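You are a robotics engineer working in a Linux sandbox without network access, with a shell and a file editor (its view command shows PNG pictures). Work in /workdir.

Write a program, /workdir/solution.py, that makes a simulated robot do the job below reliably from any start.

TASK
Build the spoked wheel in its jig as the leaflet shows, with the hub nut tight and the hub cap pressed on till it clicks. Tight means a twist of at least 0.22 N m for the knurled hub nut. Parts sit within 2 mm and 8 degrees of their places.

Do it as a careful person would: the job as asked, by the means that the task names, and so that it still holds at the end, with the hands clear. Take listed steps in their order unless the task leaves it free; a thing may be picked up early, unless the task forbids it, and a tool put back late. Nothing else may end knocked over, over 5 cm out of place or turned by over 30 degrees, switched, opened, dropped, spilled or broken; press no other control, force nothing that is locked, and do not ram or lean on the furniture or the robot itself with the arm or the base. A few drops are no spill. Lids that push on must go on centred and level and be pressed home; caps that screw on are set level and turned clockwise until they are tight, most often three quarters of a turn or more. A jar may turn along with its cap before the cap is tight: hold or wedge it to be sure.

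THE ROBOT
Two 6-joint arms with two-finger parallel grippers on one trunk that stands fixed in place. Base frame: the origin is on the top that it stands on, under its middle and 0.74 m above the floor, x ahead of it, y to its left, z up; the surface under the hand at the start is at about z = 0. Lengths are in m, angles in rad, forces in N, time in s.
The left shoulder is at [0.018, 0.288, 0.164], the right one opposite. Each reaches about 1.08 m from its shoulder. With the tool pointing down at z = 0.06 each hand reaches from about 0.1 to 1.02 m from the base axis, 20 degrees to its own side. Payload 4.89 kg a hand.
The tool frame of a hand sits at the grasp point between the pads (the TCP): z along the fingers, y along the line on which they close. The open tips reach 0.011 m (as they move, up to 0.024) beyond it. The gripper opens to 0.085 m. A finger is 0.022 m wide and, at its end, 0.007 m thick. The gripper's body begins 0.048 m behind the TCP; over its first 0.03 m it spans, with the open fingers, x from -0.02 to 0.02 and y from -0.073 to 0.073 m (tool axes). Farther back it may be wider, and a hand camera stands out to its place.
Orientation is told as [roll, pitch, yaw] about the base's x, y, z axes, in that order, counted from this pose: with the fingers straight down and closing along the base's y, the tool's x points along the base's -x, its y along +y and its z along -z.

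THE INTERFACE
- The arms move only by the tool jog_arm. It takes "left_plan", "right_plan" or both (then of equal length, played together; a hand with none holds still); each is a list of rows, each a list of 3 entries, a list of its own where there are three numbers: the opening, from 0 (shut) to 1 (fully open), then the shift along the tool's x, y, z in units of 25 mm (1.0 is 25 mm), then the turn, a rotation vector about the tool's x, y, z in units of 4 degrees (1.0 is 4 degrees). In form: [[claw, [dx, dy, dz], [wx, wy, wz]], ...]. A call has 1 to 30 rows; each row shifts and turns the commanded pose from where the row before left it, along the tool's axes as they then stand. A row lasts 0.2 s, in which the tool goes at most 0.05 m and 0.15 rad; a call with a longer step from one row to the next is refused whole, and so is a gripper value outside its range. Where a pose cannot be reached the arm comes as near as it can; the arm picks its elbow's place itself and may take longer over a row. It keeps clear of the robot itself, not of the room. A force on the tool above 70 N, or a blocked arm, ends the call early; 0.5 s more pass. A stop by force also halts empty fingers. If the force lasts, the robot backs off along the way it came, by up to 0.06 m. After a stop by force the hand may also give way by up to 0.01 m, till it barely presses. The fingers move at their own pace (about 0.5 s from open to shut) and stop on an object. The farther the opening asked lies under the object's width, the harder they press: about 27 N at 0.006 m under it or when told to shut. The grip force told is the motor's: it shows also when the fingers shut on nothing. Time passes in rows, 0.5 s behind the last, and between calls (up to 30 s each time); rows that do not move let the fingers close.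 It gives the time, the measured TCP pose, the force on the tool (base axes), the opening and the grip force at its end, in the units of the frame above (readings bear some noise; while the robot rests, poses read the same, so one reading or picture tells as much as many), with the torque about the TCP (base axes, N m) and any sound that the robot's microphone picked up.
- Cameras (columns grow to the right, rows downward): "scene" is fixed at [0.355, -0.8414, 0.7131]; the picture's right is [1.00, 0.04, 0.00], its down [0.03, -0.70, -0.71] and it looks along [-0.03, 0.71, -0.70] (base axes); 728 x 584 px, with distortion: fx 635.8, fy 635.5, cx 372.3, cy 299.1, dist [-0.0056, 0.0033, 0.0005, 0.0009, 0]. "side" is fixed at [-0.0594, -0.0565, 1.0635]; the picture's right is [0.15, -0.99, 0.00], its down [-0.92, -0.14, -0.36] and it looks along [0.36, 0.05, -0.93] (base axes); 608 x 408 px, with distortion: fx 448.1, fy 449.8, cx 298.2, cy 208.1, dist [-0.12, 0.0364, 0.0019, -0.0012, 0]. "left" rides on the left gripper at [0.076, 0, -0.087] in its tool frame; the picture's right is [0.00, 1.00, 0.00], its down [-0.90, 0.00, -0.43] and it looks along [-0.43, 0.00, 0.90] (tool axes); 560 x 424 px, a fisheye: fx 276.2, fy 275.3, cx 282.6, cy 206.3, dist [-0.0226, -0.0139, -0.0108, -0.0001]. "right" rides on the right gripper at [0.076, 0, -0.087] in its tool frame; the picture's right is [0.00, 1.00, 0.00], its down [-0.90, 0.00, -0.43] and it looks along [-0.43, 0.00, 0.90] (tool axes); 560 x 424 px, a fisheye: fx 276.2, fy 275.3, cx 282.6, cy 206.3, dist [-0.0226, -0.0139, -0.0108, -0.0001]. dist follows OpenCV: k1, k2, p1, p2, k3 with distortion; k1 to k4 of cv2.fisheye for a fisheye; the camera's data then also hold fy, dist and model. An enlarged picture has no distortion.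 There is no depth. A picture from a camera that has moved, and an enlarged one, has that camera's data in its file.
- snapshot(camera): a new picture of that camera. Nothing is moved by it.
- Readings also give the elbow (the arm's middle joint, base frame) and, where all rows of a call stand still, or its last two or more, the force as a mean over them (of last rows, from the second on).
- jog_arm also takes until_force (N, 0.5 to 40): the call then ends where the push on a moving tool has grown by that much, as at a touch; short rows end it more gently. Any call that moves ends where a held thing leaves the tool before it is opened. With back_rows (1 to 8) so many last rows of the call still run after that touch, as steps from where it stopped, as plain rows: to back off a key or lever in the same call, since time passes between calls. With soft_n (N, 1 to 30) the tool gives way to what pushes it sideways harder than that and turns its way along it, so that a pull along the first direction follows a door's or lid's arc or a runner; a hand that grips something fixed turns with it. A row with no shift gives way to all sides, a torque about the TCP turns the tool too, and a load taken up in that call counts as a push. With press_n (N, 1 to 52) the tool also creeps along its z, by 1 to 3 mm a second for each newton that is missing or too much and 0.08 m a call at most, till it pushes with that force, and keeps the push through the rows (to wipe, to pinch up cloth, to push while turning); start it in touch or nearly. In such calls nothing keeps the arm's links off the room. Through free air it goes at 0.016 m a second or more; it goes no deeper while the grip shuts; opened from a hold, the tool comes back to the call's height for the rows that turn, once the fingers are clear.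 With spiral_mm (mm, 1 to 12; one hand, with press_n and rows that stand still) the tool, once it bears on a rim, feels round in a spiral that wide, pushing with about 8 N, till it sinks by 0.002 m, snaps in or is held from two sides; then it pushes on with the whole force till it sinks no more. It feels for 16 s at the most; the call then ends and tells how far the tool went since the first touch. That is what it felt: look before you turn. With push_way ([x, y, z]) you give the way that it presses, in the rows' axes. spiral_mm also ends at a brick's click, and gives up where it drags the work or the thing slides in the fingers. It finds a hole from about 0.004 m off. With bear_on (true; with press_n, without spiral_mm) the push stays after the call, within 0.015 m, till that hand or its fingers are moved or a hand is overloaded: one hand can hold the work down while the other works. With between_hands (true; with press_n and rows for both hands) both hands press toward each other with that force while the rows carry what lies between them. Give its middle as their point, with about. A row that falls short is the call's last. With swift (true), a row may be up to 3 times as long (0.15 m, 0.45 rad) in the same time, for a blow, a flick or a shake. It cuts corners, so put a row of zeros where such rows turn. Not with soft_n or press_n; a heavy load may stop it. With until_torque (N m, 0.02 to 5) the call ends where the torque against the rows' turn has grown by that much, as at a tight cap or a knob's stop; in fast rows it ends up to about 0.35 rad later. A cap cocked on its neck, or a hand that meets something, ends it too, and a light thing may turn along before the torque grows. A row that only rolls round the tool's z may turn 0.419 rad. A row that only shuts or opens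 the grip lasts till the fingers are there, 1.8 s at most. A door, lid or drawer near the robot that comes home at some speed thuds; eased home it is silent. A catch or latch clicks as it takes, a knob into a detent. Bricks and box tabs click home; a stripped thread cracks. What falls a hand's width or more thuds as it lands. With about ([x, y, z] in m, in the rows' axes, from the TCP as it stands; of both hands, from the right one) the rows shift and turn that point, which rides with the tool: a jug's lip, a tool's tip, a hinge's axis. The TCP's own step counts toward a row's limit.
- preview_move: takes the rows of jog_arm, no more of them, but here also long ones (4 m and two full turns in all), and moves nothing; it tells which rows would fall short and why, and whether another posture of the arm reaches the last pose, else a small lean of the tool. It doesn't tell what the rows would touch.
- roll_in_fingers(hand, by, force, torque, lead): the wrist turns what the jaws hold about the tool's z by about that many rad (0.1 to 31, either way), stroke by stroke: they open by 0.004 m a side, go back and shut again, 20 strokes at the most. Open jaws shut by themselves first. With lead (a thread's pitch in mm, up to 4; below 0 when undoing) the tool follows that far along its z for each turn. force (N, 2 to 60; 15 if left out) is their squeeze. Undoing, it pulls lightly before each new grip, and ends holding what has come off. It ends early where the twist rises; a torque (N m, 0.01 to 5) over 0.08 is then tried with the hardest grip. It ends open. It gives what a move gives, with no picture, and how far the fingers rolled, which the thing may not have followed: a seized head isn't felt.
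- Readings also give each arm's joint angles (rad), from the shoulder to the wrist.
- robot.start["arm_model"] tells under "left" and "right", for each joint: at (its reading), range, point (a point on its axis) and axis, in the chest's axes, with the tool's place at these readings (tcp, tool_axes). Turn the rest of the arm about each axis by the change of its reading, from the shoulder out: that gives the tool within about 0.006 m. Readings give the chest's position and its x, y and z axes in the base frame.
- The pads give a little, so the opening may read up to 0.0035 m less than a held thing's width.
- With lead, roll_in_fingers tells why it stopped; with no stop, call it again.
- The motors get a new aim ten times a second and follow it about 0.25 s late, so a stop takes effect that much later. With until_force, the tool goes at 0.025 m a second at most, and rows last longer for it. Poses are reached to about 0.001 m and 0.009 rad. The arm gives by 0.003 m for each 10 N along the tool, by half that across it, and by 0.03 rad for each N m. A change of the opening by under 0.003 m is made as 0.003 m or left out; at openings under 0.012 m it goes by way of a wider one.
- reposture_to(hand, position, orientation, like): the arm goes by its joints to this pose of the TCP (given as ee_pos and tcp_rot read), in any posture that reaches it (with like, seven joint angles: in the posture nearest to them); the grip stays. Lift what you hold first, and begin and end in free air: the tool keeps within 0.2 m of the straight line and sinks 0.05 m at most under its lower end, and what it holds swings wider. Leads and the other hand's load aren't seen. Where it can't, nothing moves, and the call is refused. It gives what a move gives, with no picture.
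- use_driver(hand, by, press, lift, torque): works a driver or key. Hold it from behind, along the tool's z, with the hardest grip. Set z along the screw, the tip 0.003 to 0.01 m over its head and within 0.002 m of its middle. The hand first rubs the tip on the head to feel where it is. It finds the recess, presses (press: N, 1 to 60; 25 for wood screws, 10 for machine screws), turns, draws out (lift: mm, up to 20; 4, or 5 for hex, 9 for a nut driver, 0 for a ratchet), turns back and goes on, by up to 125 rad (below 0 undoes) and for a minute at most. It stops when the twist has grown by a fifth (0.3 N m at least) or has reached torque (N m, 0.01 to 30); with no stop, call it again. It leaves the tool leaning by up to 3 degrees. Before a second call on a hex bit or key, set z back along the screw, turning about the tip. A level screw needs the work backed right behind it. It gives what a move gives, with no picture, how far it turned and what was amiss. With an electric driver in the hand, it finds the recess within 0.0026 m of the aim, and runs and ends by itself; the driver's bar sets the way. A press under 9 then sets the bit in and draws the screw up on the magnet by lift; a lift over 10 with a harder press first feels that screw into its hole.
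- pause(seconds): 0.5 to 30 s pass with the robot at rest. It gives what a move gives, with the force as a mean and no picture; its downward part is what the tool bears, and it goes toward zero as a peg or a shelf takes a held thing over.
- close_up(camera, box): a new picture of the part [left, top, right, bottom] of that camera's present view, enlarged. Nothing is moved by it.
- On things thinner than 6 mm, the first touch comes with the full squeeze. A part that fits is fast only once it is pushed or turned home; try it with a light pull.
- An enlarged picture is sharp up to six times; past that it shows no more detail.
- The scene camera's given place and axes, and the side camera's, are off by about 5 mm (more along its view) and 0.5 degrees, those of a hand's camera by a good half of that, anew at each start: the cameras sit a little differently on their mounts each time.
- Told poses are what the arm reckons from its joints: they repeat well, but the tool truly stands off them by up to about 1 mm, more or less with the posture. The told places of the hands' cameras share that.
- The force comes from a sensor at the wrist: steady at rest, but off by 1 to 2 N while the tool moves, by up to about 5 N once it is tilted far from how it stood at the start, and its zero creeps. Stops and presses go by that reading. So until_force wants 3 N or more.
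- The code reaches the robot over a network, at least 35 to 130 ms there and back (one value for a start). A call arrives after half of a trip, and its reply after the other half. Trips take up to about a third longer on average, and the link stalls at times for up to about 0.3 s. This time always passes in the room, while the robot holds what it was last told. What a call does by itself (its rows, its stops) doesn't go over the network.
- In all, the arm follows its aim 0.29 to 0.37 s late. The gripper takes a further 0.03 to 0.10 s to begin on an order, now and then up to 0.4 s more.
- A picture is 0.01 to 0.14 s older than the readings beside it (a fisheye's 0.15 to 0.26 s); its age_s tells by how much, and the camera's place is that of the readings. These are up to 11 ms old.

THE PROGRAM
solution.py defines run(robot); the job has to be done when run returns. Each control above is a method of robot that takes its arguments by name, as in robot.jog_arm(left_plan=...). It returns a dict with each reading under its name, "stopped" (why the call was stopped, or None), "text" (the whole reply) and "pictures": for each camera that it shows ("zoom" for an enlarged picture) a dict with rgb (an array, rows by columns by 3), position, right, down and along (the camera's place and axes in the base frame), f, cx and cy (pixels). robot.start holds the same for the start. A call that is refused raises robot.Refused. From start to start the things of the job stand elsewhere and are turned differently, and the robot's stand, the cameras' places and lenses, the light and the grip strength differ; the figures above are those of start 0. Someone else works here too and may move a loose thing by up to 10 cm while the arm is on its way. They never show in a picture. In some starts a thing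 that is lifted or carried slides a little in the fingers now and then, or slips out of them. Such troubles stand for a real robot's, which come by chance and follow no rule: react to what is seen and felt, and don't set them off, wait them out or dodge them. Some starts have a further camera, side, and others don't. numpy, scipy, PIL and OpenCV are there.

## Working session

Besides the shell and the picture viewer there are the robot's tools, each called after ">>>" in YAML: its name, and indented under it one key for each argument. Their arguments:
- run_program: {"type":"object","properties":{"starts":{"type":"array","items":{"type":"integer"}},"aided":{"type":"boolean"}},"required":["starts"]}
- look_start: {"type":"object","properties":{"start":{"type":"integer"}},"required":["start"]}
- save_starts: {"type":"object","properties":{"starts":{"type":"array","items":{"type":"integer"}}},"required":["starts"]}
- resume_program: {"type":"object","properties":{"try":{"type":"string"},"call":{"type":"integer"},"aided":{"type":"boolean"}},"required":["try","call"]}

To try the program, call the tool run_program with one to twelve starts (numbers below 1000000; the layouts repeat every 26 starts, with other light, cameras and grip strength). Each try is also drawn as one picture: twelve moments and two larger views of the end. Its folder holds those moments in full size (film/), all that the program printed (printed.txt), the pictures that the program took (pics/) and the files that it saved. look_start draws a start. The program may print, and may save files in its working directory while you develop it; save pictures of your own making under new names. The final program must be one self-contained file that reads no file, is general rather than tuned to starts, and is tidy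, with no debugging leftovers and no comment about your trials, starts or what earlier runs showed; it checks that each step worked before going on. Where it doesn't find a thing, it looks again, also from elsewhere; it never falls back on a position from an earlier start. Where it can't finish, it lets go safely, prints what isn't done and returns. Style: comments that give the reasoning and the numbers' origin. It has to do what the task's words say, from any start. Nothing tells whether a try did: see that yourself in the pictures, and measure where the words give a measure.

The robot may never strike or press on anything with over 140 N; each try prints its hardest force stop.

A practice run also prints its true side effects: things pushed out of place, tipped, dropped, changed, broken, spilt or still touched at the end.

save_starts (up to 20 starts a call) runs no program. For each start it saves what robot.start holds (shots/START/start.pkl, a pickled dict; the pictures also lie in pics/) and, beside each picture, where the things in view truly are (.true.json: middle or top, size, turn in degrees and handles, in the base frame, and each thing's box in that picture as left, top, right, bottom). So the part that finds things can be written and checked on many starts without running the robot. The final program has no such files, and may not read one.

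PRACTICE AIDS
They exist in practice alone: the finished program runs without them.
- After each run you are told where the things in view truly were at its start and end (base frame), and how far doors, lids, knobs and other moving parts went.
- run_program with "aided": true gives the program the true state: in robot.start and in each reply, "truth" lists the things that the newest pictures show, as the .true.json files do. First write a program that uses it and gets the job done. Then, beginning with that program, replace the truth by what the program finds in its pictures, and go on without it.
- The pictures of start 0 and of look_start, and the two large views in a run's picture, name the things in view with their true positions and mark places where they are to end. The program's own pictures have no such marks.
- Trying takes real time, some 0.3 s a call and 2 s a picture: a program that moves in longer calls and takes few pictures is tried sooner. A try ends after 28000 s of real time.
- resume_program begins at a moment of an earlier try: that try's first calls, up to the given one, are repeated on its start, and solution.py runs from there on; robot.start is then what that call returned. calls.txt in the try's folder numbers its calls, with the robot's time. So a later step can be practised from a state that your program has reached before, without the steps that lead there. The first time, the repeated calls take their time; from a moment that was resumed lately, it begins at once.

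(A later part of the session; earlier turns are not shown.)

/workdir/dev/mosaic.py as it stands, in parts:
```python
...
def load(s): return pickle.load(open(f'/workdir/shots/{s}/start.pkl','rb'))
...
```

View /workdir/view/scenes0.jpg

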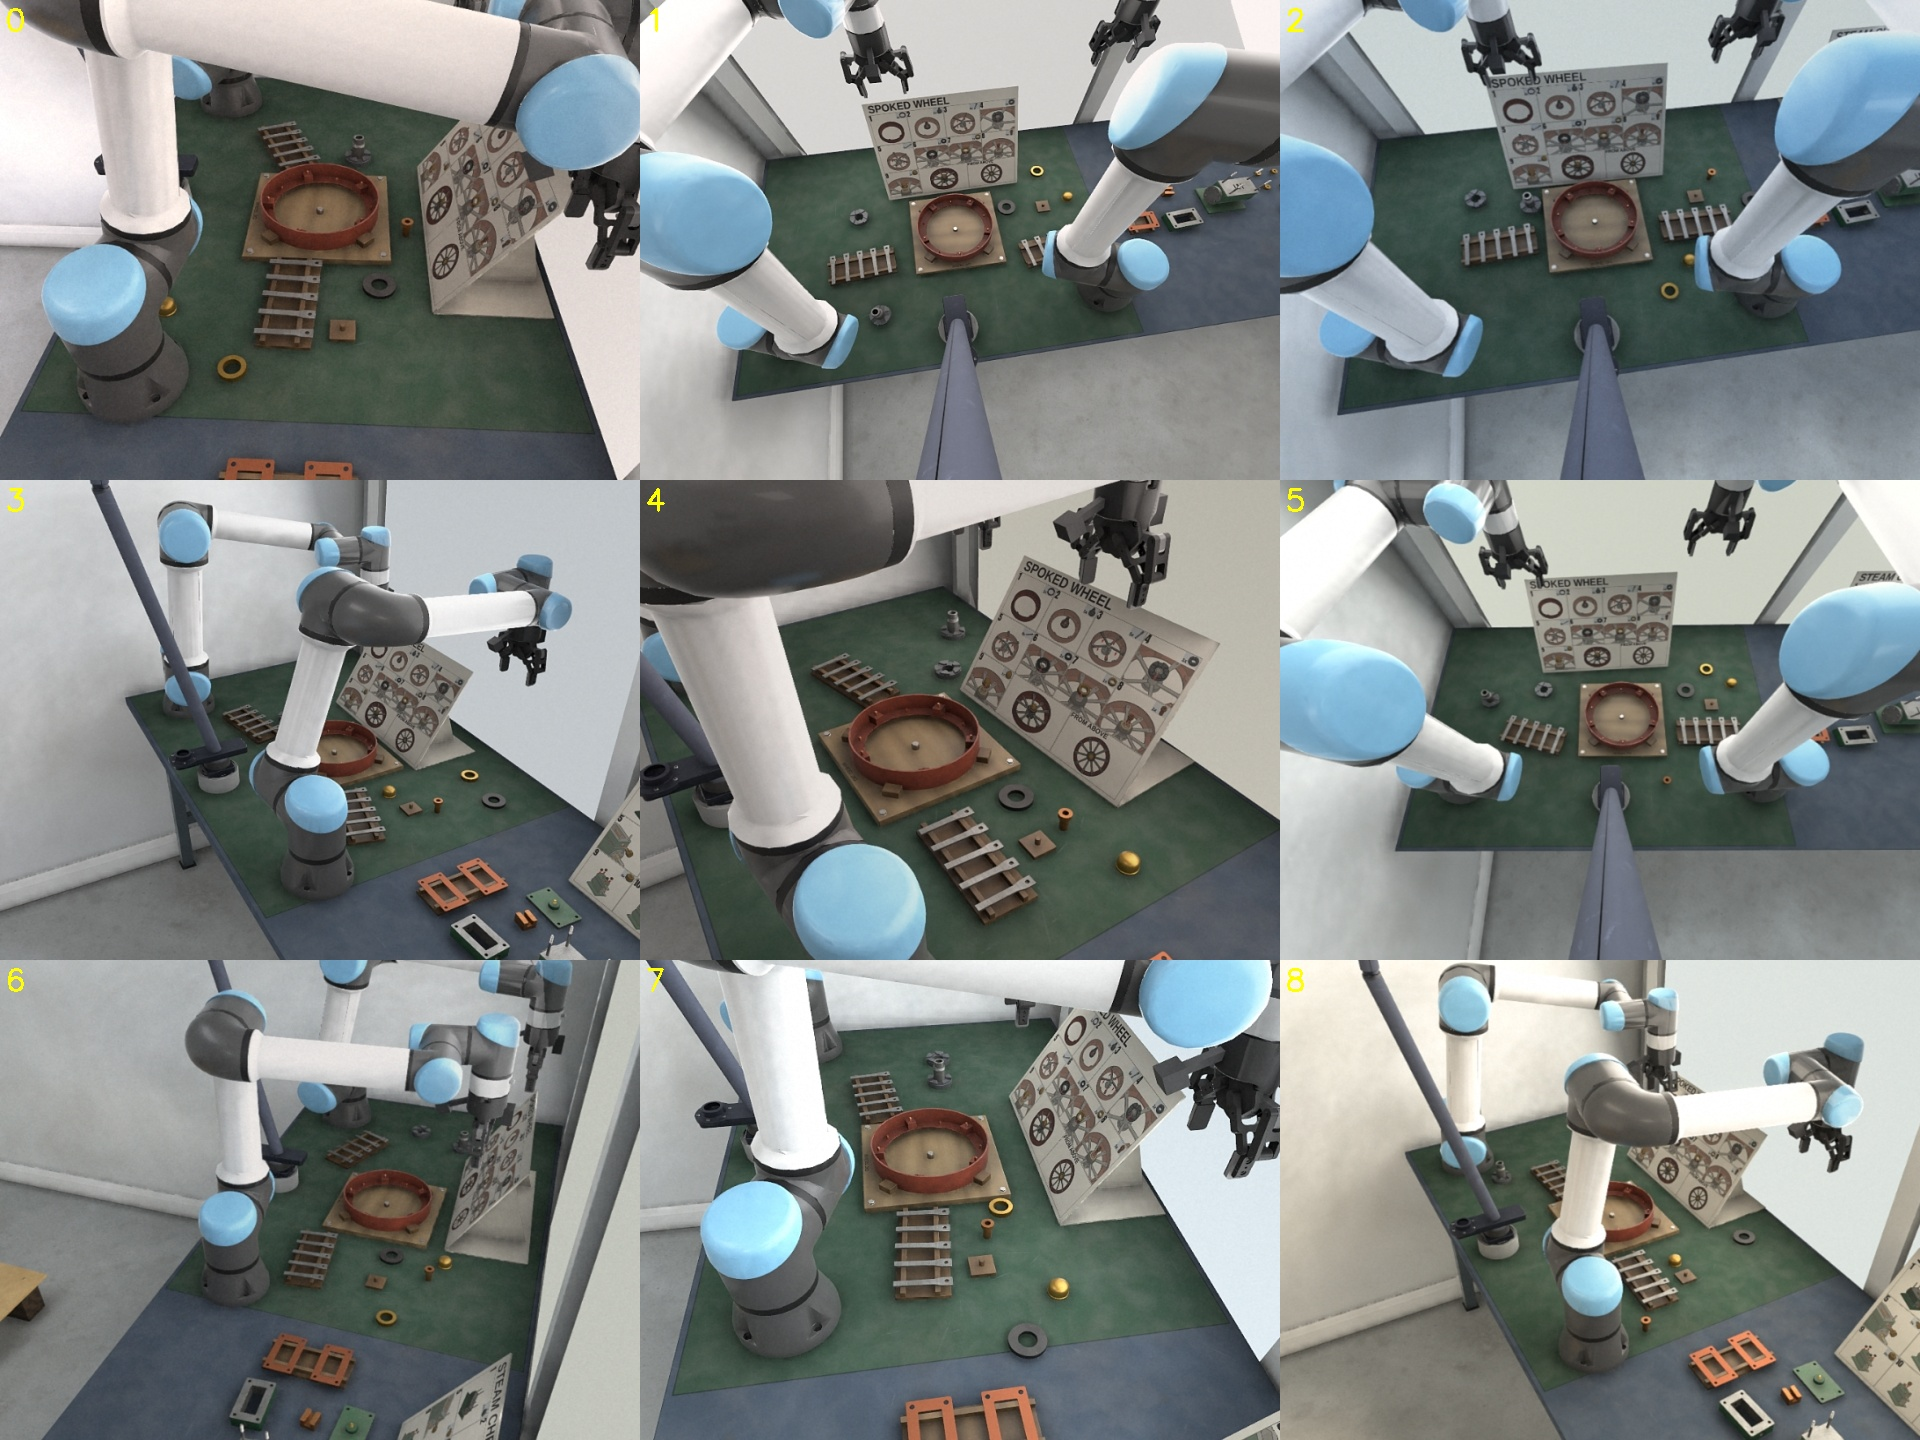

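View /workdir/view/scenes2.jpg

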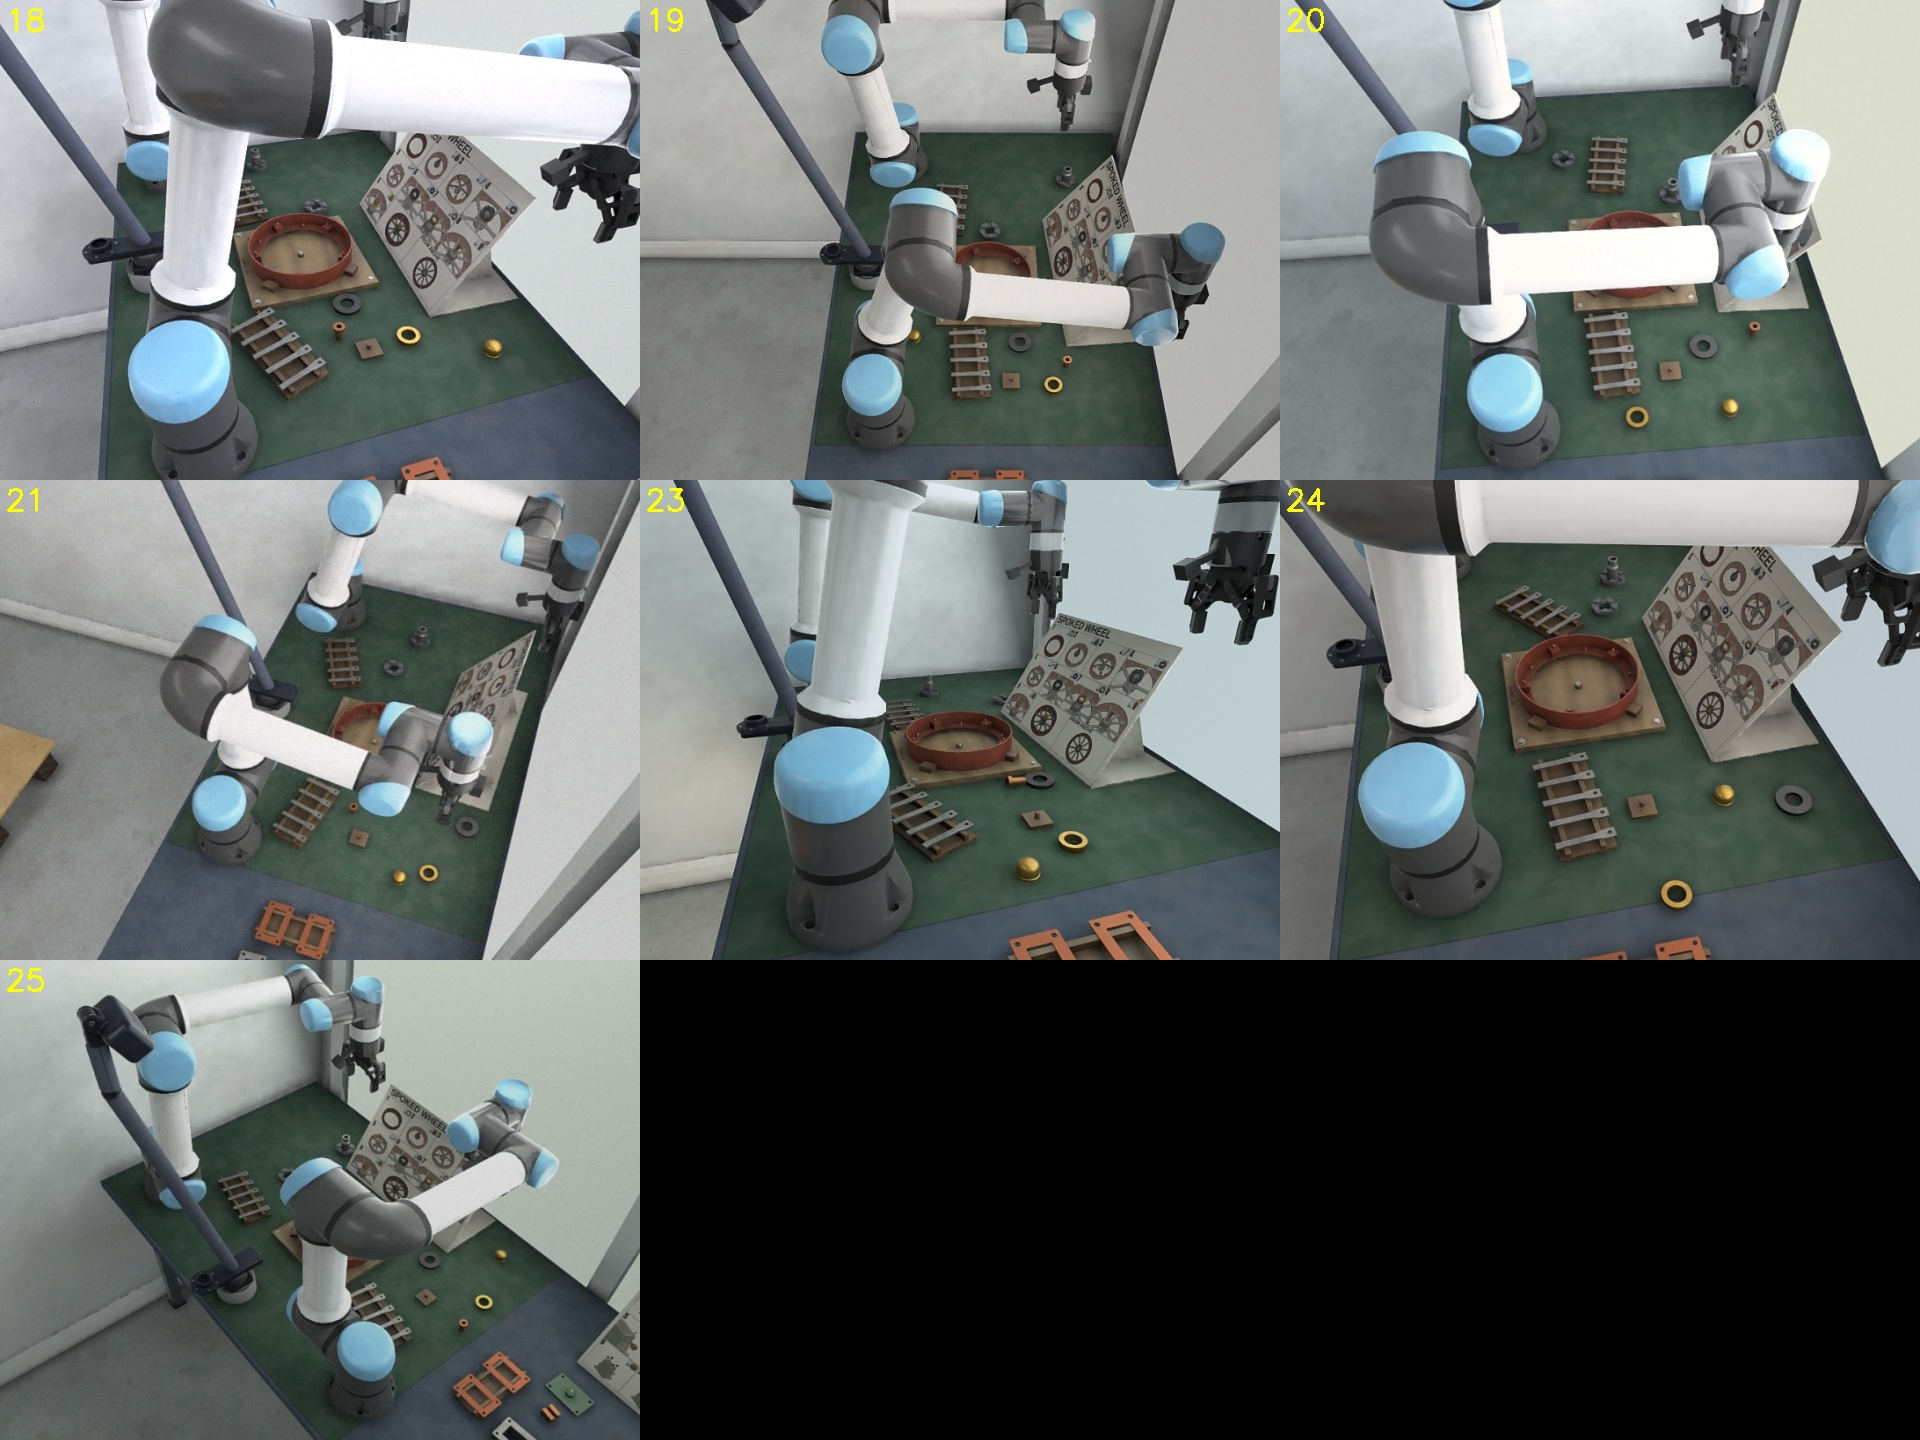

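```bash
cd /workdir; cat > solution.py <<'E'
import numpy as np
def run(robot):
    # leaflet in the scene camera of start 5
    for box in ([275,105,460,245],[275,105,370,175],[360,105,455,175],[275,150,370,220],[360,150,455,220],[280,180,375,250],[355,180,450,250]):
        r=robot.close_up(camera='scene',box=box)
        p=r['pictures']['zoom']
        print({k:(v if k!='rgb' else v.shape) for k,v in p.items()})
    print(r['text'])
    print(r.keys())
    print([a for a in dir(robot)])
E
```

```text
(no output)
```

>>> run_program:
  starts: [5]
  aided: true

```text
start 5: the program ran to its end; ended at 0 s after 7 calls; force stops 0; side effects: none; picture: runs/003_start5/film.png
truly, at the start (base frame, m): wheel hub middle [0.329, 0.382, 0.031], turned 158.0 degrees; slotted hub ring middle [0.366, 0.214, 0.008], turned -32.0 degrees; hub cover middle [0.361, -0.245, 0.005], turned 25.0 degrees; steel spoke middle [0.22, 0.308, 0.022], turned -18.0 degrees; steel spoke middle [0.209, 0.271, 0.022], turned -17.0 degrees; steel spoke middle [0.198, 0.233, 0.022], turned -16.0 degrees; steel spoke middle [0.187, 0.196, 0.022], turned -15.0 degrees; steel spoke middle [0.176, 0.158, 0.022], turned -16.0 degrees; steel spoke middle [0.206, -0.219, 0.022], turned 1.0 degrees; steel spoke middle [0.206, -0.258, 0.022], turned 0.0 degrees; steel spoke middle [0.206, -0.297, 0.022], turned -1.0 degrees; steel spoke middle [0.206, -0.336, 0.022], turned 0.0 degrees; steel spoke middle [0.206, -0.375, 0.022], turned 1.0 degrees; flanged axle bush middle [0.046, -0.154, 0.018], turned 114.0 degrees; knurled hub nut middle [0.445, -0.322, 0.006], turned 170.0 degrees; domed hub cap middle [0.387, -0.395, 0.012], turned -153.0 degrees
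truly, at the end (base frame, m): wheel hub middle [0.329, 0.382, 0.031], turned 158.0 degrees; slotted hub ring middle [0.366, 0.214, 0.008], turned -32.0 degrees; hub cover middle [0.361, -0.245, 0.005], turned 25.0 degrees; steel spoke middle [0.22, 0.308, 0.022], turned -18.0 degrees; steel spoke middle [0.209, 0.271, 0.022], turned -17.0 degrees; steel spoke middle [0.198, 0.233, 0.022], turned -16.0 degrees; steel spoke middle [0.187, 0.196, 0.022], turned -15.0 degrees; steel spoke middle [0.176, 0.158, 0.022], turned -16.0 degrees; steel spoke middle [0.206, -0.219, 0.022], turned 1.0 degrees; steel spoke middle [0.206, -0.258, 0.022], turned 0.0 degrees; steel spoke middle [0.206, -0.297, 0.022], turned -1.0 degrees; steel spoke middle [0.206, -0.336, 0.022], turned 0.0 degrees; steel spoke middle [0.206, -0.375, 0.022], turned 1.0 degrees; flanged axle bush middle [0.046, -0.154, 0.018], turned 114.0 degrees; knurled hub nut middle [0.445, -0.322, 0.006], turned 170.0 degrees; domed hub cap middle [0.387, -0.395, 0.012], turned -153.0 degrees
y([-1.018e-01, -3.000e-04,  8.356e-01]), 'right': array([-0.0053, -1.    ,  0.    ]), 'down': array([-0.9269,  0.0049, -0.3753]), 'along': array([ 0.3753, -0.002 , -0.9269]), 'f': 1297.1, 'cx': 383.5, 'cy': 779.0, 'age_s': 0.125, 'rgb': (581, 728, 3)}
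{'position': array([-1.018e-01, -3.000e-04,  8.356e-01]), 'right': array([-0.0053, -1.    ,  0.    ]), 'down': array([-0.9269,  0.0049, -0.3753]), 'along': array([ 0.3753, -0.002 , -0.9269]), 'f': 2521.7, 'cx': 745.7, 'cy': 1507.8, 'age_s': 0.118, 'rgb': (581, 728, 3)}
{'position': array([-1.018e-01, -3.000e-04,  8.356e-01]), 'right': array([-0.0053, -1.    ,  0.    ]), 'down': array([-0.9269,  0.0049, -0.3753]), 'along': array([ 0.3753, -0.002 , -0.9269]), 'f': 2528.4, 'cx': 94.7, 'cy': 1510.3, 'age_s': 0.111, 'rgb': (581, 728, 3)}
{'position': array([-1.018e-01, -3.000e-04,  8.356e-01]), 'right': array([-0.0053, -1.    ,  0.    ]), 'down': array([-0.9269,  0.0049, -0.3753]), 'along': array([ 0.3753, -0.002 , -0.9269]), 'f': 2526.1, 'cx': 745.7, 'cy': 1164.7, 'age_s': 0.138, 'rgb': (581, 728, 3)}
{'position': array([-1.018e-01, -3.000e-04,  8.356e-01]), 'right': array([-0.0053, -1.    ,  0.    ]), 'down': array([-0.9269,  0.0049, -0.3753]), 'along': array([ 0.3753, -0.002 , -0.9269]), 'f': 2530.6, 'cx': 94.8, 'cy': 1165.6, 'age_s': 0.131, 'rgb': (581, 728, 3)}
{'position': array([-1.018e-01, -3.000e-04,  8.356e-01]), 'right': array([-0.0053, -1.    ,  0.    ]), 'down': array([-0.9269,  0.0049, -0.3753]), 'along': array([ 0.3753, -0.002 , -0.9269]), 'f': 2528.4, 'cx': 707.5, 'cy': 935.1, 'age_s': 0.124, 'rgb': (581, 728, 3)}
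{'position': array([-1.018e-01, -3.000e-04,  8.356e-01]), 'right': array([-0.0053, -1.    ,  0.    ]), 'down': array([-0.9269,  0.0049, -0.3753]), 'along': array([ 0.3753, -0.002 , -0.9269]), 'f': 2530.6, 'cx': 133.0, 'cy': 935.4, 'age_s': 0.107, 'rgb': (581, 728, 3)}
7.66 times; it has an f, cx and cy of its own
dict_keys(['stopped', 'text', '7.66 times; it has an f, cx and cy of its own', 'truth', 'pictures'])
['Refused', '__class__', '__copy__', '__deepcopy__', '__delattr__', '__dict__', '__dir__', '__doc__', '__eq__', '__firstlineno__', '__format__', '__ge__', '__getattr__', '__getattribute__', '__getstate__', '__gt__', '__hash__', '__init__', '__init_subclass__', '__le__', '__lt__', '__module__', '__ne__', '__new__', '__reduce__', '__reduce_ex__', '__repr__', '__setattr__', '__sizeof__', '__static_attributes__', '__str__', '__subclasshook__', '__weakref__', '_answer', '_n', 'start']
```

```bash
cd /workdir; ls -R runs/003_start5 | head -50; python3 -c "
import cv2,glob,numpy as np
f=sorted(glob.glob('runs/003_start5/pics/*zoom*.png'));print(f)
I=[cv2.imread(x) for x in f]
cv2.imwrite('view/leaf.jpg',np.vstack([np.hstack(I[1:3]),np.hstack(I[3:5])]))
"
```

```text
runs/003_start5:
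calls.txt
film
film.png
pics
printed.txt
solution.py

runs/003_start5/film:
00_0s.png
01_0s.png
02_0s.png
03_0s.png
04_0s.png
05_0s.png
06_0s.png
07_0s.png
08_0s.png
09_0s.png
10_0s.png
11_0s.png

runs/003_start5/pics:
000_left.json
000_left.png
000_right.json
000_right.png
000_scene.json
000_scene.png
000_side.json
000_side.png
001_zoom.json
001_zoom.png
002_zoom.json
002_zoom.png
003_zoom.json
003_zoom.png
004_zoom.json
004_zoom.png
005_zoom.json
005_zoom.png
006_zoom.json
006_zoom.png
007_zoom.json
007_zoom.png
['runs/003_start5/pics/001_zoom.png', 'runs/003_start5/pics/002_zoom.png', 'runs/003_start5/pics/003_zoom.png', 'runs/003_start5/pics/004_zoom.png', 'runs/003_start5/pics/005_zoom.png', 'runs/003_start5/pics/006_zoom.png', 'runs/003_start5/pics/007_zoom.png']
```

View /workdir/view/leaf.jpg

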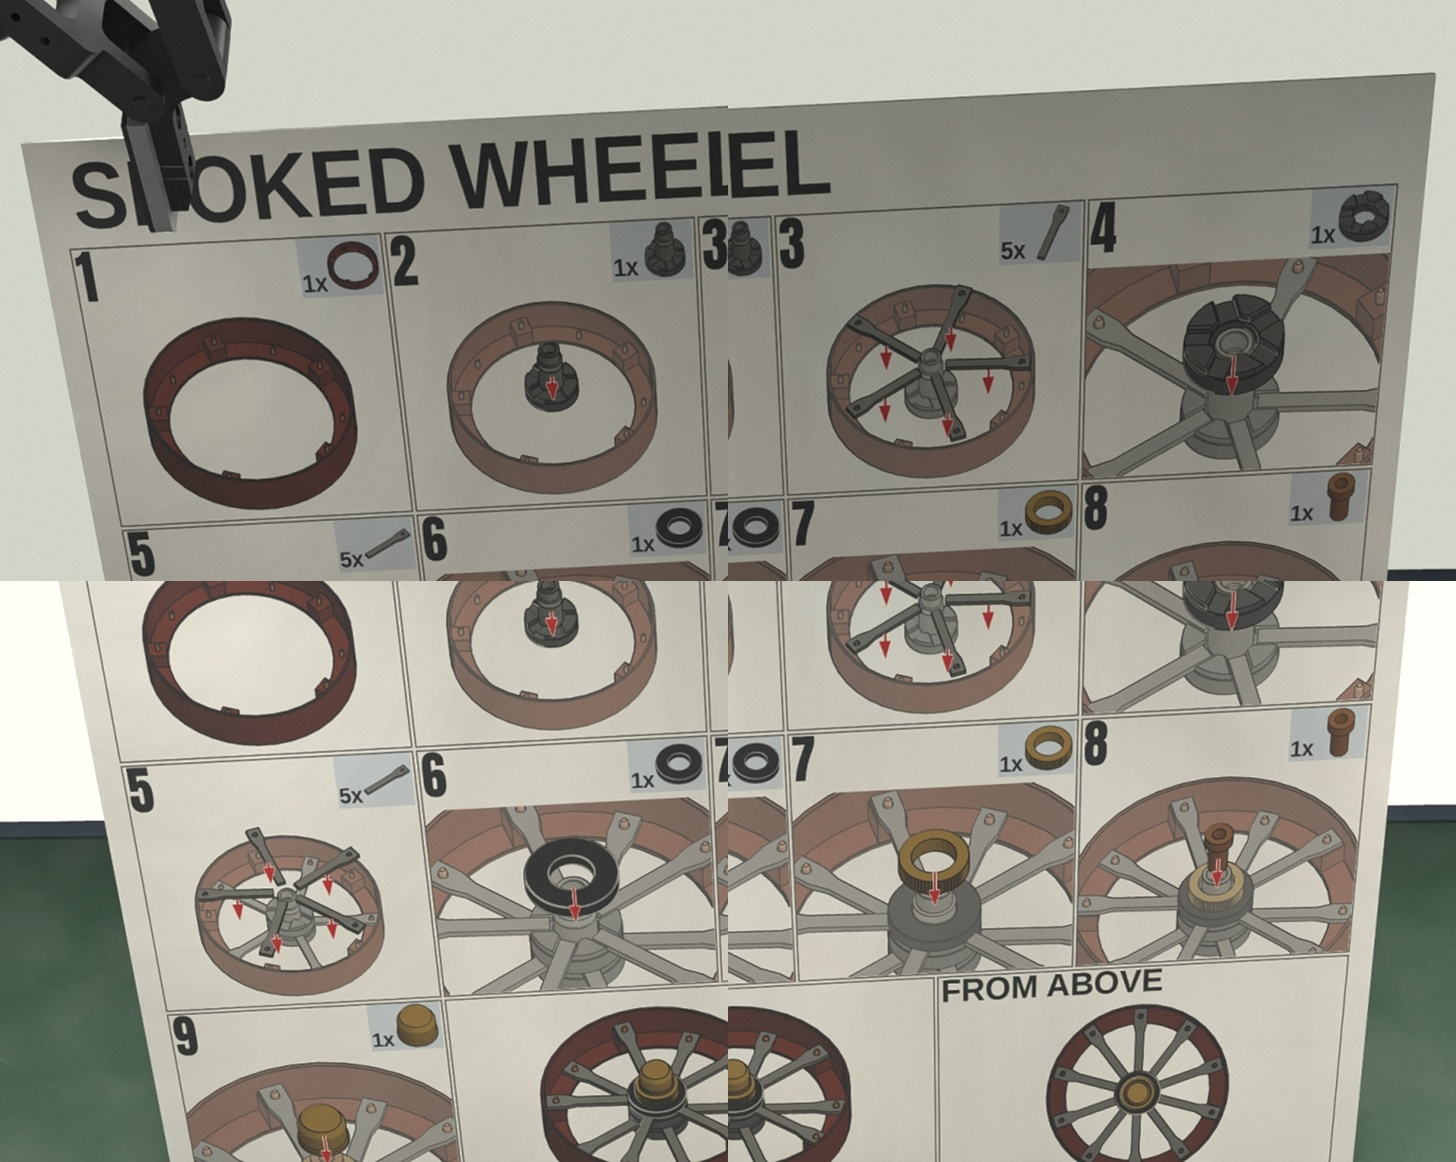

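View /workdir/runs/003_start5/film.png

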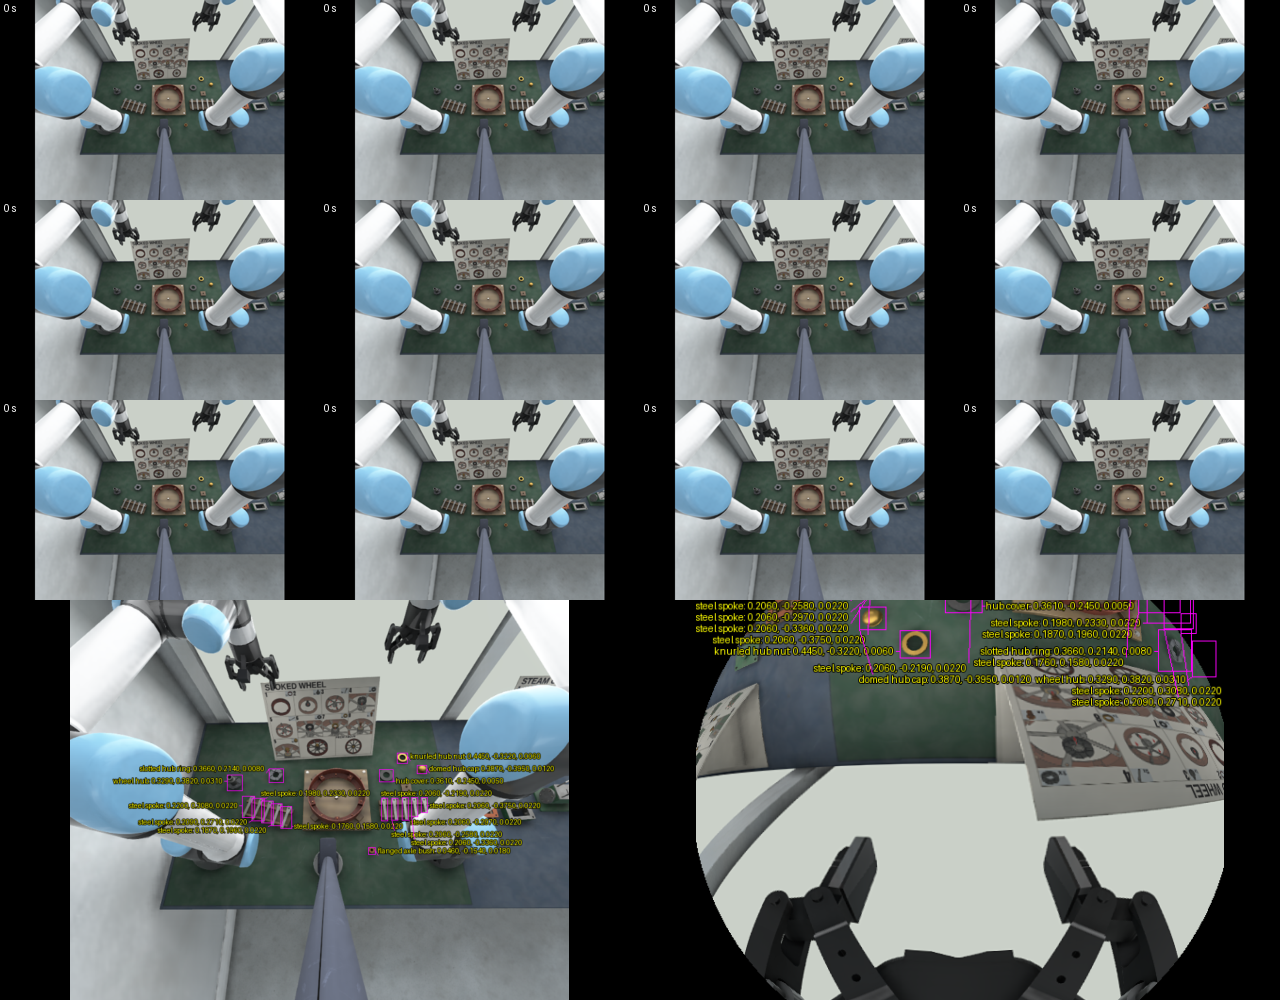

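```bash
cd /workdir; cat runs/003_start5/calls.txt; python3 - <<'E'
import pickle,json,glob,os,numpy as np
np.set_printoptions(precision=3,suppress=True)
for s in range(26):
    if not os.path.exists(f'shots/{s}/start.pkl'): continue
    d=pickle.load(open(f'shots/{s}/start.pkl','rb'))
    P=d['pictures']
    T={}
    for f in glob.glob(f'shots/{s}/pics/*.true.json'):
        for t in json.load(open(f))['things']:
            T[(t['name'],tuple(t['centre']))]=t
    sp=[t for t in T.values() if 'spoke' in t['name']]
    L=[t for t in sp if t['centre'][1]>-0.03]; R=[t for t in sp if t['centre'][1]<=-0.03]
    print(s,'sc',P['scene']['position'],P['scene']['f'],'sd',P['side']['position'],P['side']['f'],'hand',P['left']['f'],P['right']['f'],'L',np.mean([t['centre'][:2] for t in L],0),np.mean([t['yaw'] for t in L]).round(),'R',np.mean([t['centre'][:2] for t in R],0),np.mean([t['yaw'] for t in R]).round(),[ (t['name'],t['tilt']) for t in T.values() if t['tilt']])
for f in glob.glob('shots/24/pics/*.true.json'):
    print([t for t in json.load(open(f))['things'] if t['name'] in('leaflet','flanged axle bush')])
print([t for t in json.load(open('shots/23/pics/000_side.true.json'))['things'] if t['name'] in('leaflet','flanged axle bush')])
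E
```

```text
1 0.1 s close_up
2 0.1 s close_up
3 0.2 s close_up
4 0.2 s close_up
5 0.3 s close_up
6 0.4 s close_up
7 0.4 s close_up
0 sc [ 0.355 -0.841  0.713] 635.8 sd [-0.059 -0.057  1.063] 448.1 hand 276.2 276.2 L [0.222 0.203] 24.0 R [ 0.27  -0.262] -2.0 []
1 sc [-0.101 -0.009  0.837] 344.8 sd [ 0.305 -0.803  0.92 ] 391.7 hand 276.2 276.2 L [0.23  0.247] 4.0 R [ 0.203 -0.311] 8.0 []
2 sc [-0.101 -0.009  0.836] 390.7 sd [ 0.241 -1.216  0.812] 501.1 hand 276.2 276.2 L [0.274 0.216] 4.0 R [ 0.266 -0.3  ] -0.0 []
3 sc [-0.406 -1.357  1.034] 792.4 sd [ 0.222 -0.868  0.671] 441.5 hand 276.2 276.2 L [0.179 0.223] 10.0 R [ 0.229 -0.287] -15.0 []
4 sc [-0.013 -0.744  0.693] 679.5 sd [-0.282 -1.314  1.1  ] 501.1 hand 276.2 276.2 L [0.305 0.235] 14.0 R [ 0.259 -0.301] -0.0 []
5 sc [-0.102 -0.     0.836] 330.5 sd [ 0.401 -0.611  0.909] 353.8 hand 276.2 276.2 L [0.198 0.233] -16.0 R [ 0.206 -0.297] 0.0 []
6 sc [ 0.616 -1.416  1.096] 792.4 sd [-0.303 -0.963  0.884] 501.1 hand 276.2 276.2 L [0.153 0.224] -24.0 R [ 0.193 -0.288] 7.0 []
7 sc [ 0.244 -0.916  0.712] 635.2 sd [-0.504 -1.798  1.386] 501.1 hand 276.2 276.2 L [0.21  0.155] 7.0 R [ 0.268 -0.327] -5.0 []
8 sc [-0.36  -1.308  1.202] 792.4 sd [ 0.203 -0.84   0.761] 482.5 hand 276.2 276.2 L [0.251 0.194] 3.0 R [ 0.26  -0.286] -1.0 []
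9 sc [ 0.36  -1.519  1.162] 792.4 sd [-0.663 -1.166  1.162] 501.1 hand 276.2 276.2 L [0.214 0.202] 24.0 R [ 0.24  -0.333] 16.0 []
10 sc [ 0.58  -0.976  1.075] 776.3 sd [0.057 0.005 1.115] 420.0 hand 276.2 276.2 L [0.24  0.202] -9.0 R [ 0.263 -0.348] 4.0 []
11 sc [-0.243 -1.1    0.878] 792.4 sd [ 0.539 -0.843  0.701] 399.3 hand 276.2 276.2 L [0.168 0.224] 31.0 R [ 0.256 -0.331] -5.0 []
12 sc [ 0.393 -1.182  0.812] 792.4 sd [-0.032  0.093  1.09 ] 401.2 hand 276.2 276.2 L [0.246 0.21 ] 7.0 R [ 0.256 -0.297] 0.0 []
13 sc [-0.336 -1.266  1.238] 792.4 sd [-0.054 -0.025  1.121] 350.9 hand 276.2 276.2 L [0.122 0.212] -23.0 R [ 0.228 -0.27 ] -2.0 []
14 sc [ 0.53  -0.909  0.853] 786.2 sd [-1.079 -2.516  1.355] 501.1 hand 276.2 276.2 L [0.138 0.175] -3.0 R [ 0.213 -0.337] -2.0 []
15 sc [ 0.164 -0.827  0.674] 577.6 sd [ 0.065 -1.466  1.054] 501.1 hand 276.2 276.2 L [0.195 0.252] 11.0 R [ 0.202 -0.296] 16.0 []
16 sc [ 0.425 -0.595  0.88 ] 538.3 sd [0.011 0.127 1.066] 410.7 hand 276.2 276.2 L [0.241 0.212] -11.0 R [ 0.215 -0.292] 11.0 []
17 sc [ 0.279 -1.129  0.968] 782.4 sd [-0.43  -1.812  1.362] 501.1 hand 276.2 276.2 L [0.21 0.25] 7.0 R [ 0.2   -0.278] -19.0 []
18 sc [ 0.133 -0.811  0.7  ] 548.5 sd [-0.081 -0.036  1.104] 388.2 hand 276.2 276.2 L [0.22  0.232] 5.0 R [ 0.199 -0.278] 22.0 []
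19 sc [ 0.249 -1.024  1.516] 792.4 sd [0.04  0.077 1.081] 394.5 hand 276.2 276.2 L [0.206 0.235] -4.0 R [ 0.259 -0.271] 4.0 []
20 sc [ 0.2   -0.826  1.186] 736.6 sd [-0.02   0.044  1.063] 493.1 hand 276.2 276.2 L [0.284 0.277] -8.0 R [ 0.244 -0.271] 3.0 []
21 sc [ 0.525 -0.993  1.579] 792.4 sd [-0.104  0.051  1.105] 343.5 hand 276.2 276.2 L [0.13  0.218] 24.0 R [ 0.21 -0.29] -11.0 []
23 sc [ 0.074 -0.884  0.456] 527.3 sd [ 0.27  -1.381  1.173] 501.1 hand 276.2 276.2 L [0.222 0.2  ] 4.0 R [ 0.173 -0.268] 24.0 [('flanged axle bush', 83)]
24 sc [ 0.206 -0.855  0.773] 667.8 sd [-0.206 -1.621  0.787] 501.1 hand 276.2 276.2 L [0.263 0.172] 36.0 R [ 0.253 -0.344] 5.0 []
25 sc [-0.434 -0.893  1.489] 792.4 sd [-0.548 -1.897  1.066] 501.1 hand 276.2 276.2 L [0.194 0.255] -12.0 R [ 0.219 -0.29 ] -9.0 []
[{'name': 'leaflet', 'centre': [0.579, -0.09, 0.133], 'size': [0.42, 0.193, 0.265], 'yaw': -88.0, 'tilt': 0, 'foot_top_z': [0.0, 0.265], 'box': [296, 141, 394, 254]}]
[{'name': 'leaflet', 'centre': [0.579, -0.09, 0.133], 'size': [0.42, 0.193, 0.265], 'yaw': -88.0, 'tilt': 0, 'foot_top_z': [0.0, 0.265], 'box': [411, 80, 640, 345]}]
[{'name': 'leaflet', 'centre': [0.579, -0.09, 0.133], 'size': [0.42, 0.193, 0.265], 'yaw': -88.0, 'tilt': 0, 'foot_top_z': [0.0, 0.265], 'box': [325, 37, 572, 242]}]
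[{'name': 'leaflet', 'centre': [0.579, -0.09, 0.133], 'size': [0.42, 0.193, 0.265], 'yaw': -88.0, 'tilt': 0, 'foot_top_z': [0.0, 0.265], 'box': [25, 83, 351, 277]}]
[{'name': 'flanged axle bush', 'centre': [0.369, -0.196, 0.009], 'size': [0.021, 0.021, 0.036], 'yaw': 123.0, 'tilt': 83, 'foot_top_z': [-0.005, 0.024], 'box': [313, 255, 324, 261]}]
```

>>> look_start:
  start: 24

```text
t: 0.0
left_ee_pos: [0.5575, 0.0621, 0.3648]
left_tcp_rot: [0.0, 0.0, 0.0]
left_contact_force: [0.0, 0.0, 0.0]
left_wrist_torque: [0.0, 0.0, 0.0]
left_opening: 0.0853
left_gripper_force: 0.2
left_joint angles: [0.403, 0.257, 0.0, 1.234, 1.491, 1.571, 0.403]
left_elbow: [0.1561, 0.371, 0.5751]
right_ee_pos: [0.6207, -0.3718, 0.3227]
right_tcp_rot: [-0.002, 0.0, 0.002]
right_contact_force: [0.0, 0.0, 0.0]
right_wrist_torque: [0.0, 0.0, 0.0]
right_opening: 0.0853
right_gripper_force: 0.0
right_joint angles: [-0.155, 0.129, 0.0, 1.494, 1.625, 1.573, -0.155]
right_elbow: [0.1162, -0.422, 0.5851]
chest position: [-0.0, 0.0, 0.1639]
chest axes: [[1.0, 0.0004, 0.0], [-0.0004, 1.0, 0.0], [0.0, 0.0, 1.0]]
pictures: runs/004_start24/pics/000_scene.png, runs/004_start24/pics/000_right.png, runs/004_start24/pics/000_left.png, runs/004_start24/pics/000_side.png
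```

>>> save_starts:
  starts: [26,48,49,50,74,75,76,100,102,31,40,27,28,29,30,128]

```text
shots/26: start.pkl, pics/000_scene.true.json, pics/000_right.true.json, pics/000_left.true.json, pics/000_side.true.json
shots/48: start.pkl, pics/000_scene.true.json, pics/000_right.true.json, pics/000_left.true.json, pics/000_side.true.json
shots/49: start.pkl, pics/000_scene.true.json, pics/000_right.true.json, pics/000_left.true.json, pics/000_side.true.json
shots/50: start.pkl, pics/000_scene.true.json, pics/000_right.true.json, pics/000_left.true.json, pics/000_side.true.json
shots/74: start.pkl, pics/000_scene.true.json, pics/000_right.true.json, pics/000_left.true.json, pics/000_side.true.json
shots/75: start.pkl, pics/000_scene.true.json, pics/000_right.true.json, pics/000_left.true.json, pics/000_side.true.json
shots/76: start.pkl, pics/000_scene.true.json, pics/000_right.true.json, pics/000_left.true.json, pics/000_side.true.json
shots/100: start.pkl, pics/000_scene.true.json, pics/000_right.true.json, pics/000_left.true.json, pics/000_side.true.json
shots/102: start.pkl, pics/000_scene.true.json, pics/000_right.true.json, pics/000_left.true.json, pics/000_side.true.json
shots/31: start.pkl, pics/000_scene.true.json, pics/000_right.true.json, pics/000_left.true.json, pics/000_side.true.json
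shots/40: start.pkl, pics/000_scene.true.json, pics/000_right.true.json, pics/000_left.true.json, pics/000_side.true.json
shots/27: start.pkl, pics/000_scene.true.json, pics/000_right.true.json, pics/000_left.true.json, pics/000_side.true.json
shots/28: start.pkl, pics/000_scene.true.json, pics/000_right.true.json, pics/000_left.true.json, pics/000_side.true.json
shots/29: start.pkl, pics/000_scene.true.json, pics/000_right.true.json, pics/000_left.true.json, pics/000_side.true.json
shots/30: start.pkl, pics/000_scene.true.json, pics/000_right.true.json, pics/000_left.true.json, pics/000_side.true.json
shots/128: start.pkl, pics/000_scene.true.json, pics/000_right.true.json, pics/000_left.true.json, pics/000_side.true.json
```

```bash
cd /workdir; cat > dev/lsshots.py <<'E'
import pickle,json,glob,os,sys,numpy as np
np.set_printoptions(precision=3,suppress=True)
for s in map(int,sys.argv[1:]):
    if not os.path.exists(f'shots/{s}/start.pkl'): continue
    d=pickle.load(open(f'shots/{s}/start.pkl','rb'))
    P=d['pictures']
    T={}
    for f in glob.glob(f'shots/{s}/pics/*.true.json'):
        for t in json.load(open(f))['things']:
            T[(t['name'],tuple(t['centre']))]=t
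    sp=[t for t in T.values() if 'spoke' in t['name']]
    L=[t for t in sp if t['centre'][1]>-0.03]; R=[t for t in sp if t['centre'][1]<=-0.03]
    print(s,s%26,len(P),'L',np.mean([t['centre'][:2] for t in L],0),np.mean([t['yaw'] for t in L]).round(),'R',np.mean([t['centre'][:2] for t in R],0),np.mean([t['yaw'] for t in R]).round(),' '.join(f"{t['name'].split()[-1]}({t['centre'][0]},{t['centre'][1]}{' TILT '+str(t['tilt']) if t['tilt'] else ''})" for t in T.values() if 'spoke' not in t['name']))
E
python3 dev/lsshots.py 0 26 1 27 2 28 3 29 4 30 5 31 14 40 48 74 100 23 49 75 24 50 76 102 128
```

```text
0 0 4 L [0.222 0.203] 24.0 R [ 0.27  -0.262] -2.0 hub(0.377,0.173) ring(0.611,0.22) cover(0.415,-0.219) bush(0.467,-0.079) nut(0.198,-0.4) cap(0.071,-0.286)
26 0 4 L [0.222 0.203] 24.0 R [ 0.27  -0.262] -2.0 hub(0.377,0.173) ring(0.611,0.219) cover(0.415,-0.219) bush(0.467,-0.079) nut(0.198,-0.4) cap(0.071,-0.286)
1 1 4 L [0.23  0.247] 4.0 R [ 0.203 -0.311] 8.0 hub(0.07,0.201) ring(0.402,0.253) cover(0.37,-0.206) bush(0.301,-0.481) nut(0.499,-0.336) cap(0.378,-0.406)
27 1 4 L [0.23  0.247] 4.0 R [ 0.203 -0.311] 8.0 hub(0.07,0.201) ring(0.402,0.253) cover(0.37,-0.206) bush(0.301,-0.481) nut(0.499,-0.336) cap(0.378,-0.406)
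2 2 4 L [0.274 0.216] 4.0 R [ 0.266 -0.3  ] -0.0 hub(0.389,0.129) ring(0.432,0.276) cover(0.321,-0.47) bush(0.414,-0.374) nut(0.087,-0.189) cap(0.162,-0.256)
28 2 4 L [0.274 0.216] 4.0 R [ 0.266 -0.3  ] -0.0 hub(0.389,0.129) ring(0.432,0.276) cover(0.321,-0.47) bush(0.414,-0.374) nut(0.087,-0.189) cap(0.162,-0.256)
3 3 4 L [0.179 0.223] 10.0 R [ 0.229 -0.287] -15.0 hub(0.409,0.386) ring(0.289,0.215) cover(0.548,-0.385) bush(0.407,-0.354) nut(0.561,-0.275) cap(0.344,-0.242)
29 3 4 L [0.18  0.223] 10.0 R [ 0.229 -0.287] -15.0 hub(0.409,0.386) ring(0.289,0.215) cover(0.547,-0.386) bush(0.407,-0.354) nut(0.561,-0.275) cap(0.344,-0.243)
4 4 4 L [0.305 0.235] 14.0 R [ 0.259 -0.301] -0.0 hub(0.584,0.314) ring(0.489,0.173) cover(0.388,-0.221) bush(0.412,-0.311) nut(0.052,-0.295) cap(0.442,-0.417)
30 4 4 L [0.305 0.235] 14.0 R [ 0.259 -0.301] -0.0 hub(0.584,0.314) ring(0.489,0.173) cover(0.388,-0.221) bush(0.412,-0.311) cap(0.442,-0.417) leaflet(0.587,-0.103)
5 5 4 L [0.198 0.233] -16.0 R [ 0.206 -0.297] 0.0 hub(0.329,0.382) ring(0.366,0.214) cover(0.361,-0.245) bush(0.046,-0.154) nut(0.445,-0.322) cap(0.387,-0.395)
31 5 4 L [0.198 0.233] -16.0 R [ 0.206 -0.297] 0.0 hub(0.329,0.382) ring(0.366,0.214) cover(0.361,-0.245) bush(0.046,-0.154) nut(0.445,-0.322) cap(0.387,-0.395)
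14 14 4 L [0.138 0.175] -3.0 R [ 0.213 -0.337] -2.0 hub(0.301,0.236) ring(0.369,0.12) cover(-0.01,-0.202) bush(0.404,-0.367) nut(0.214,-0.486) cap(0.34,-0.284)
40 14 4 L [0.138 0.175] -3.0 R [ 0.213 -0.337] -2.0 hub(0.301,0.235) ring(0.369,0.12) cover(-0.01,-0.202) bush(0.404,-0.367) nut(0.214,-0.486) cap(0.34,-0.285)
48 22 4 L [0.22  0.218] -23.0 R [ 0.241 -0.298] -0.0 hub(0.361,0.231) ring(0.335,0.373) cover(0.459,-0.441) bush(0.363,-0.206) nut(0.434,-0.266) cap(0.155,-0.164)
74 22 4 L [0.22  0.218] -23.0 R [ 0.241 -0.298] -0.0 hub(0.361,0.231) ring(0.335,0.373) cover(0.459,-0.441) bush(0.363,-0.206) nut(0.434,-0.266) cap(0.155,-0.164)
100 22 4 L [0.22  0.218] -23.0 R [ 0.241 -0.298] -0.0 hub(0.361,0.231) ring(0.335,0.373) cover(0.459,-0.441) bush(0.363,-0.206) nut(0.434,-0.266) cap(0.155,-0.164)
23 23 4 L [0.222 0.2  ] 4.0 R [ 0.173 -0.268] 24.0 hub(0.327,0.371) ring(0.508,0.244) cover(0.415,-0.201) bush(0.369,-0.196 TILT 83) nut(0.382,-0.391) cap(0.293,-0.432)
49 23 4 L [0.222 0.2  ] 4.0 R [ 0.173 -0.268] 24.0 hub(0.328,0.371) ring(0.508,0.244) cover(0.415,-0.201) bush(0.369,-0.197 TILT 83) nut(0.382,-0.391) cap(0.293,-0.432)
75 23 4 L [0.222 0.2  ] 4.0 R [ 0.173 -0.268] 24.0 hub(0.328,0.371) ring(0.508,0.244) cover(0.415,-0.201) bush(0.369,-0.197 TILT 83) nut(0.382,-0.391) cap(0.293,-0.432)
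24 24 4 L [0.263 0.172] 36.0 R [ 0.253 -0.344] 5.0 hub(0.447,0.277) ring(0.406,0.167) cover(0.588,-0.406) nut(0.365,-0.529) cap(0.485,-0.377) leaflet(0.579,-0.09)
50 24 4 L [0.263 0.172] 36.0 R [ 0.252 -0.344] 5.0 hub(0.447,0.277) ring(0.406,0.167) cover(0.588,-0.406) bush(0.096,-0.267) nut(0.365,-0.529) cap(0.485,-0.377)
76 24 4 L [0.263 0.172] 36.0 R [ 0.252 -0.344] 5.0 hub(0.447,0.277) ring(0.406,0.167) cover(0.588,-0.406) nut(0.365,-0.529) cap(0.485,-0.377) board(0.356,-0.37)
102 24 4 L [0.263 0.172] 36.0 R [ 0.253 -0.344] 5.0 hub(0.447,0.277) ring(0.406,0.167) cover(0.588,-0.406) bush(0.096,-0.267) nut(0.365,-0.529) cap(0.485,-0.377)
128 24 4 L [0.263 0.172] 36.0 R [ 0.252 -0.344] 5.0 hub(0.447,0.277) ring(0.406,0.167) cover(0.588,-0.406) bush(0.096,-0.267) nut(0.365,-0.529) cap(0.485,-0.377)
```

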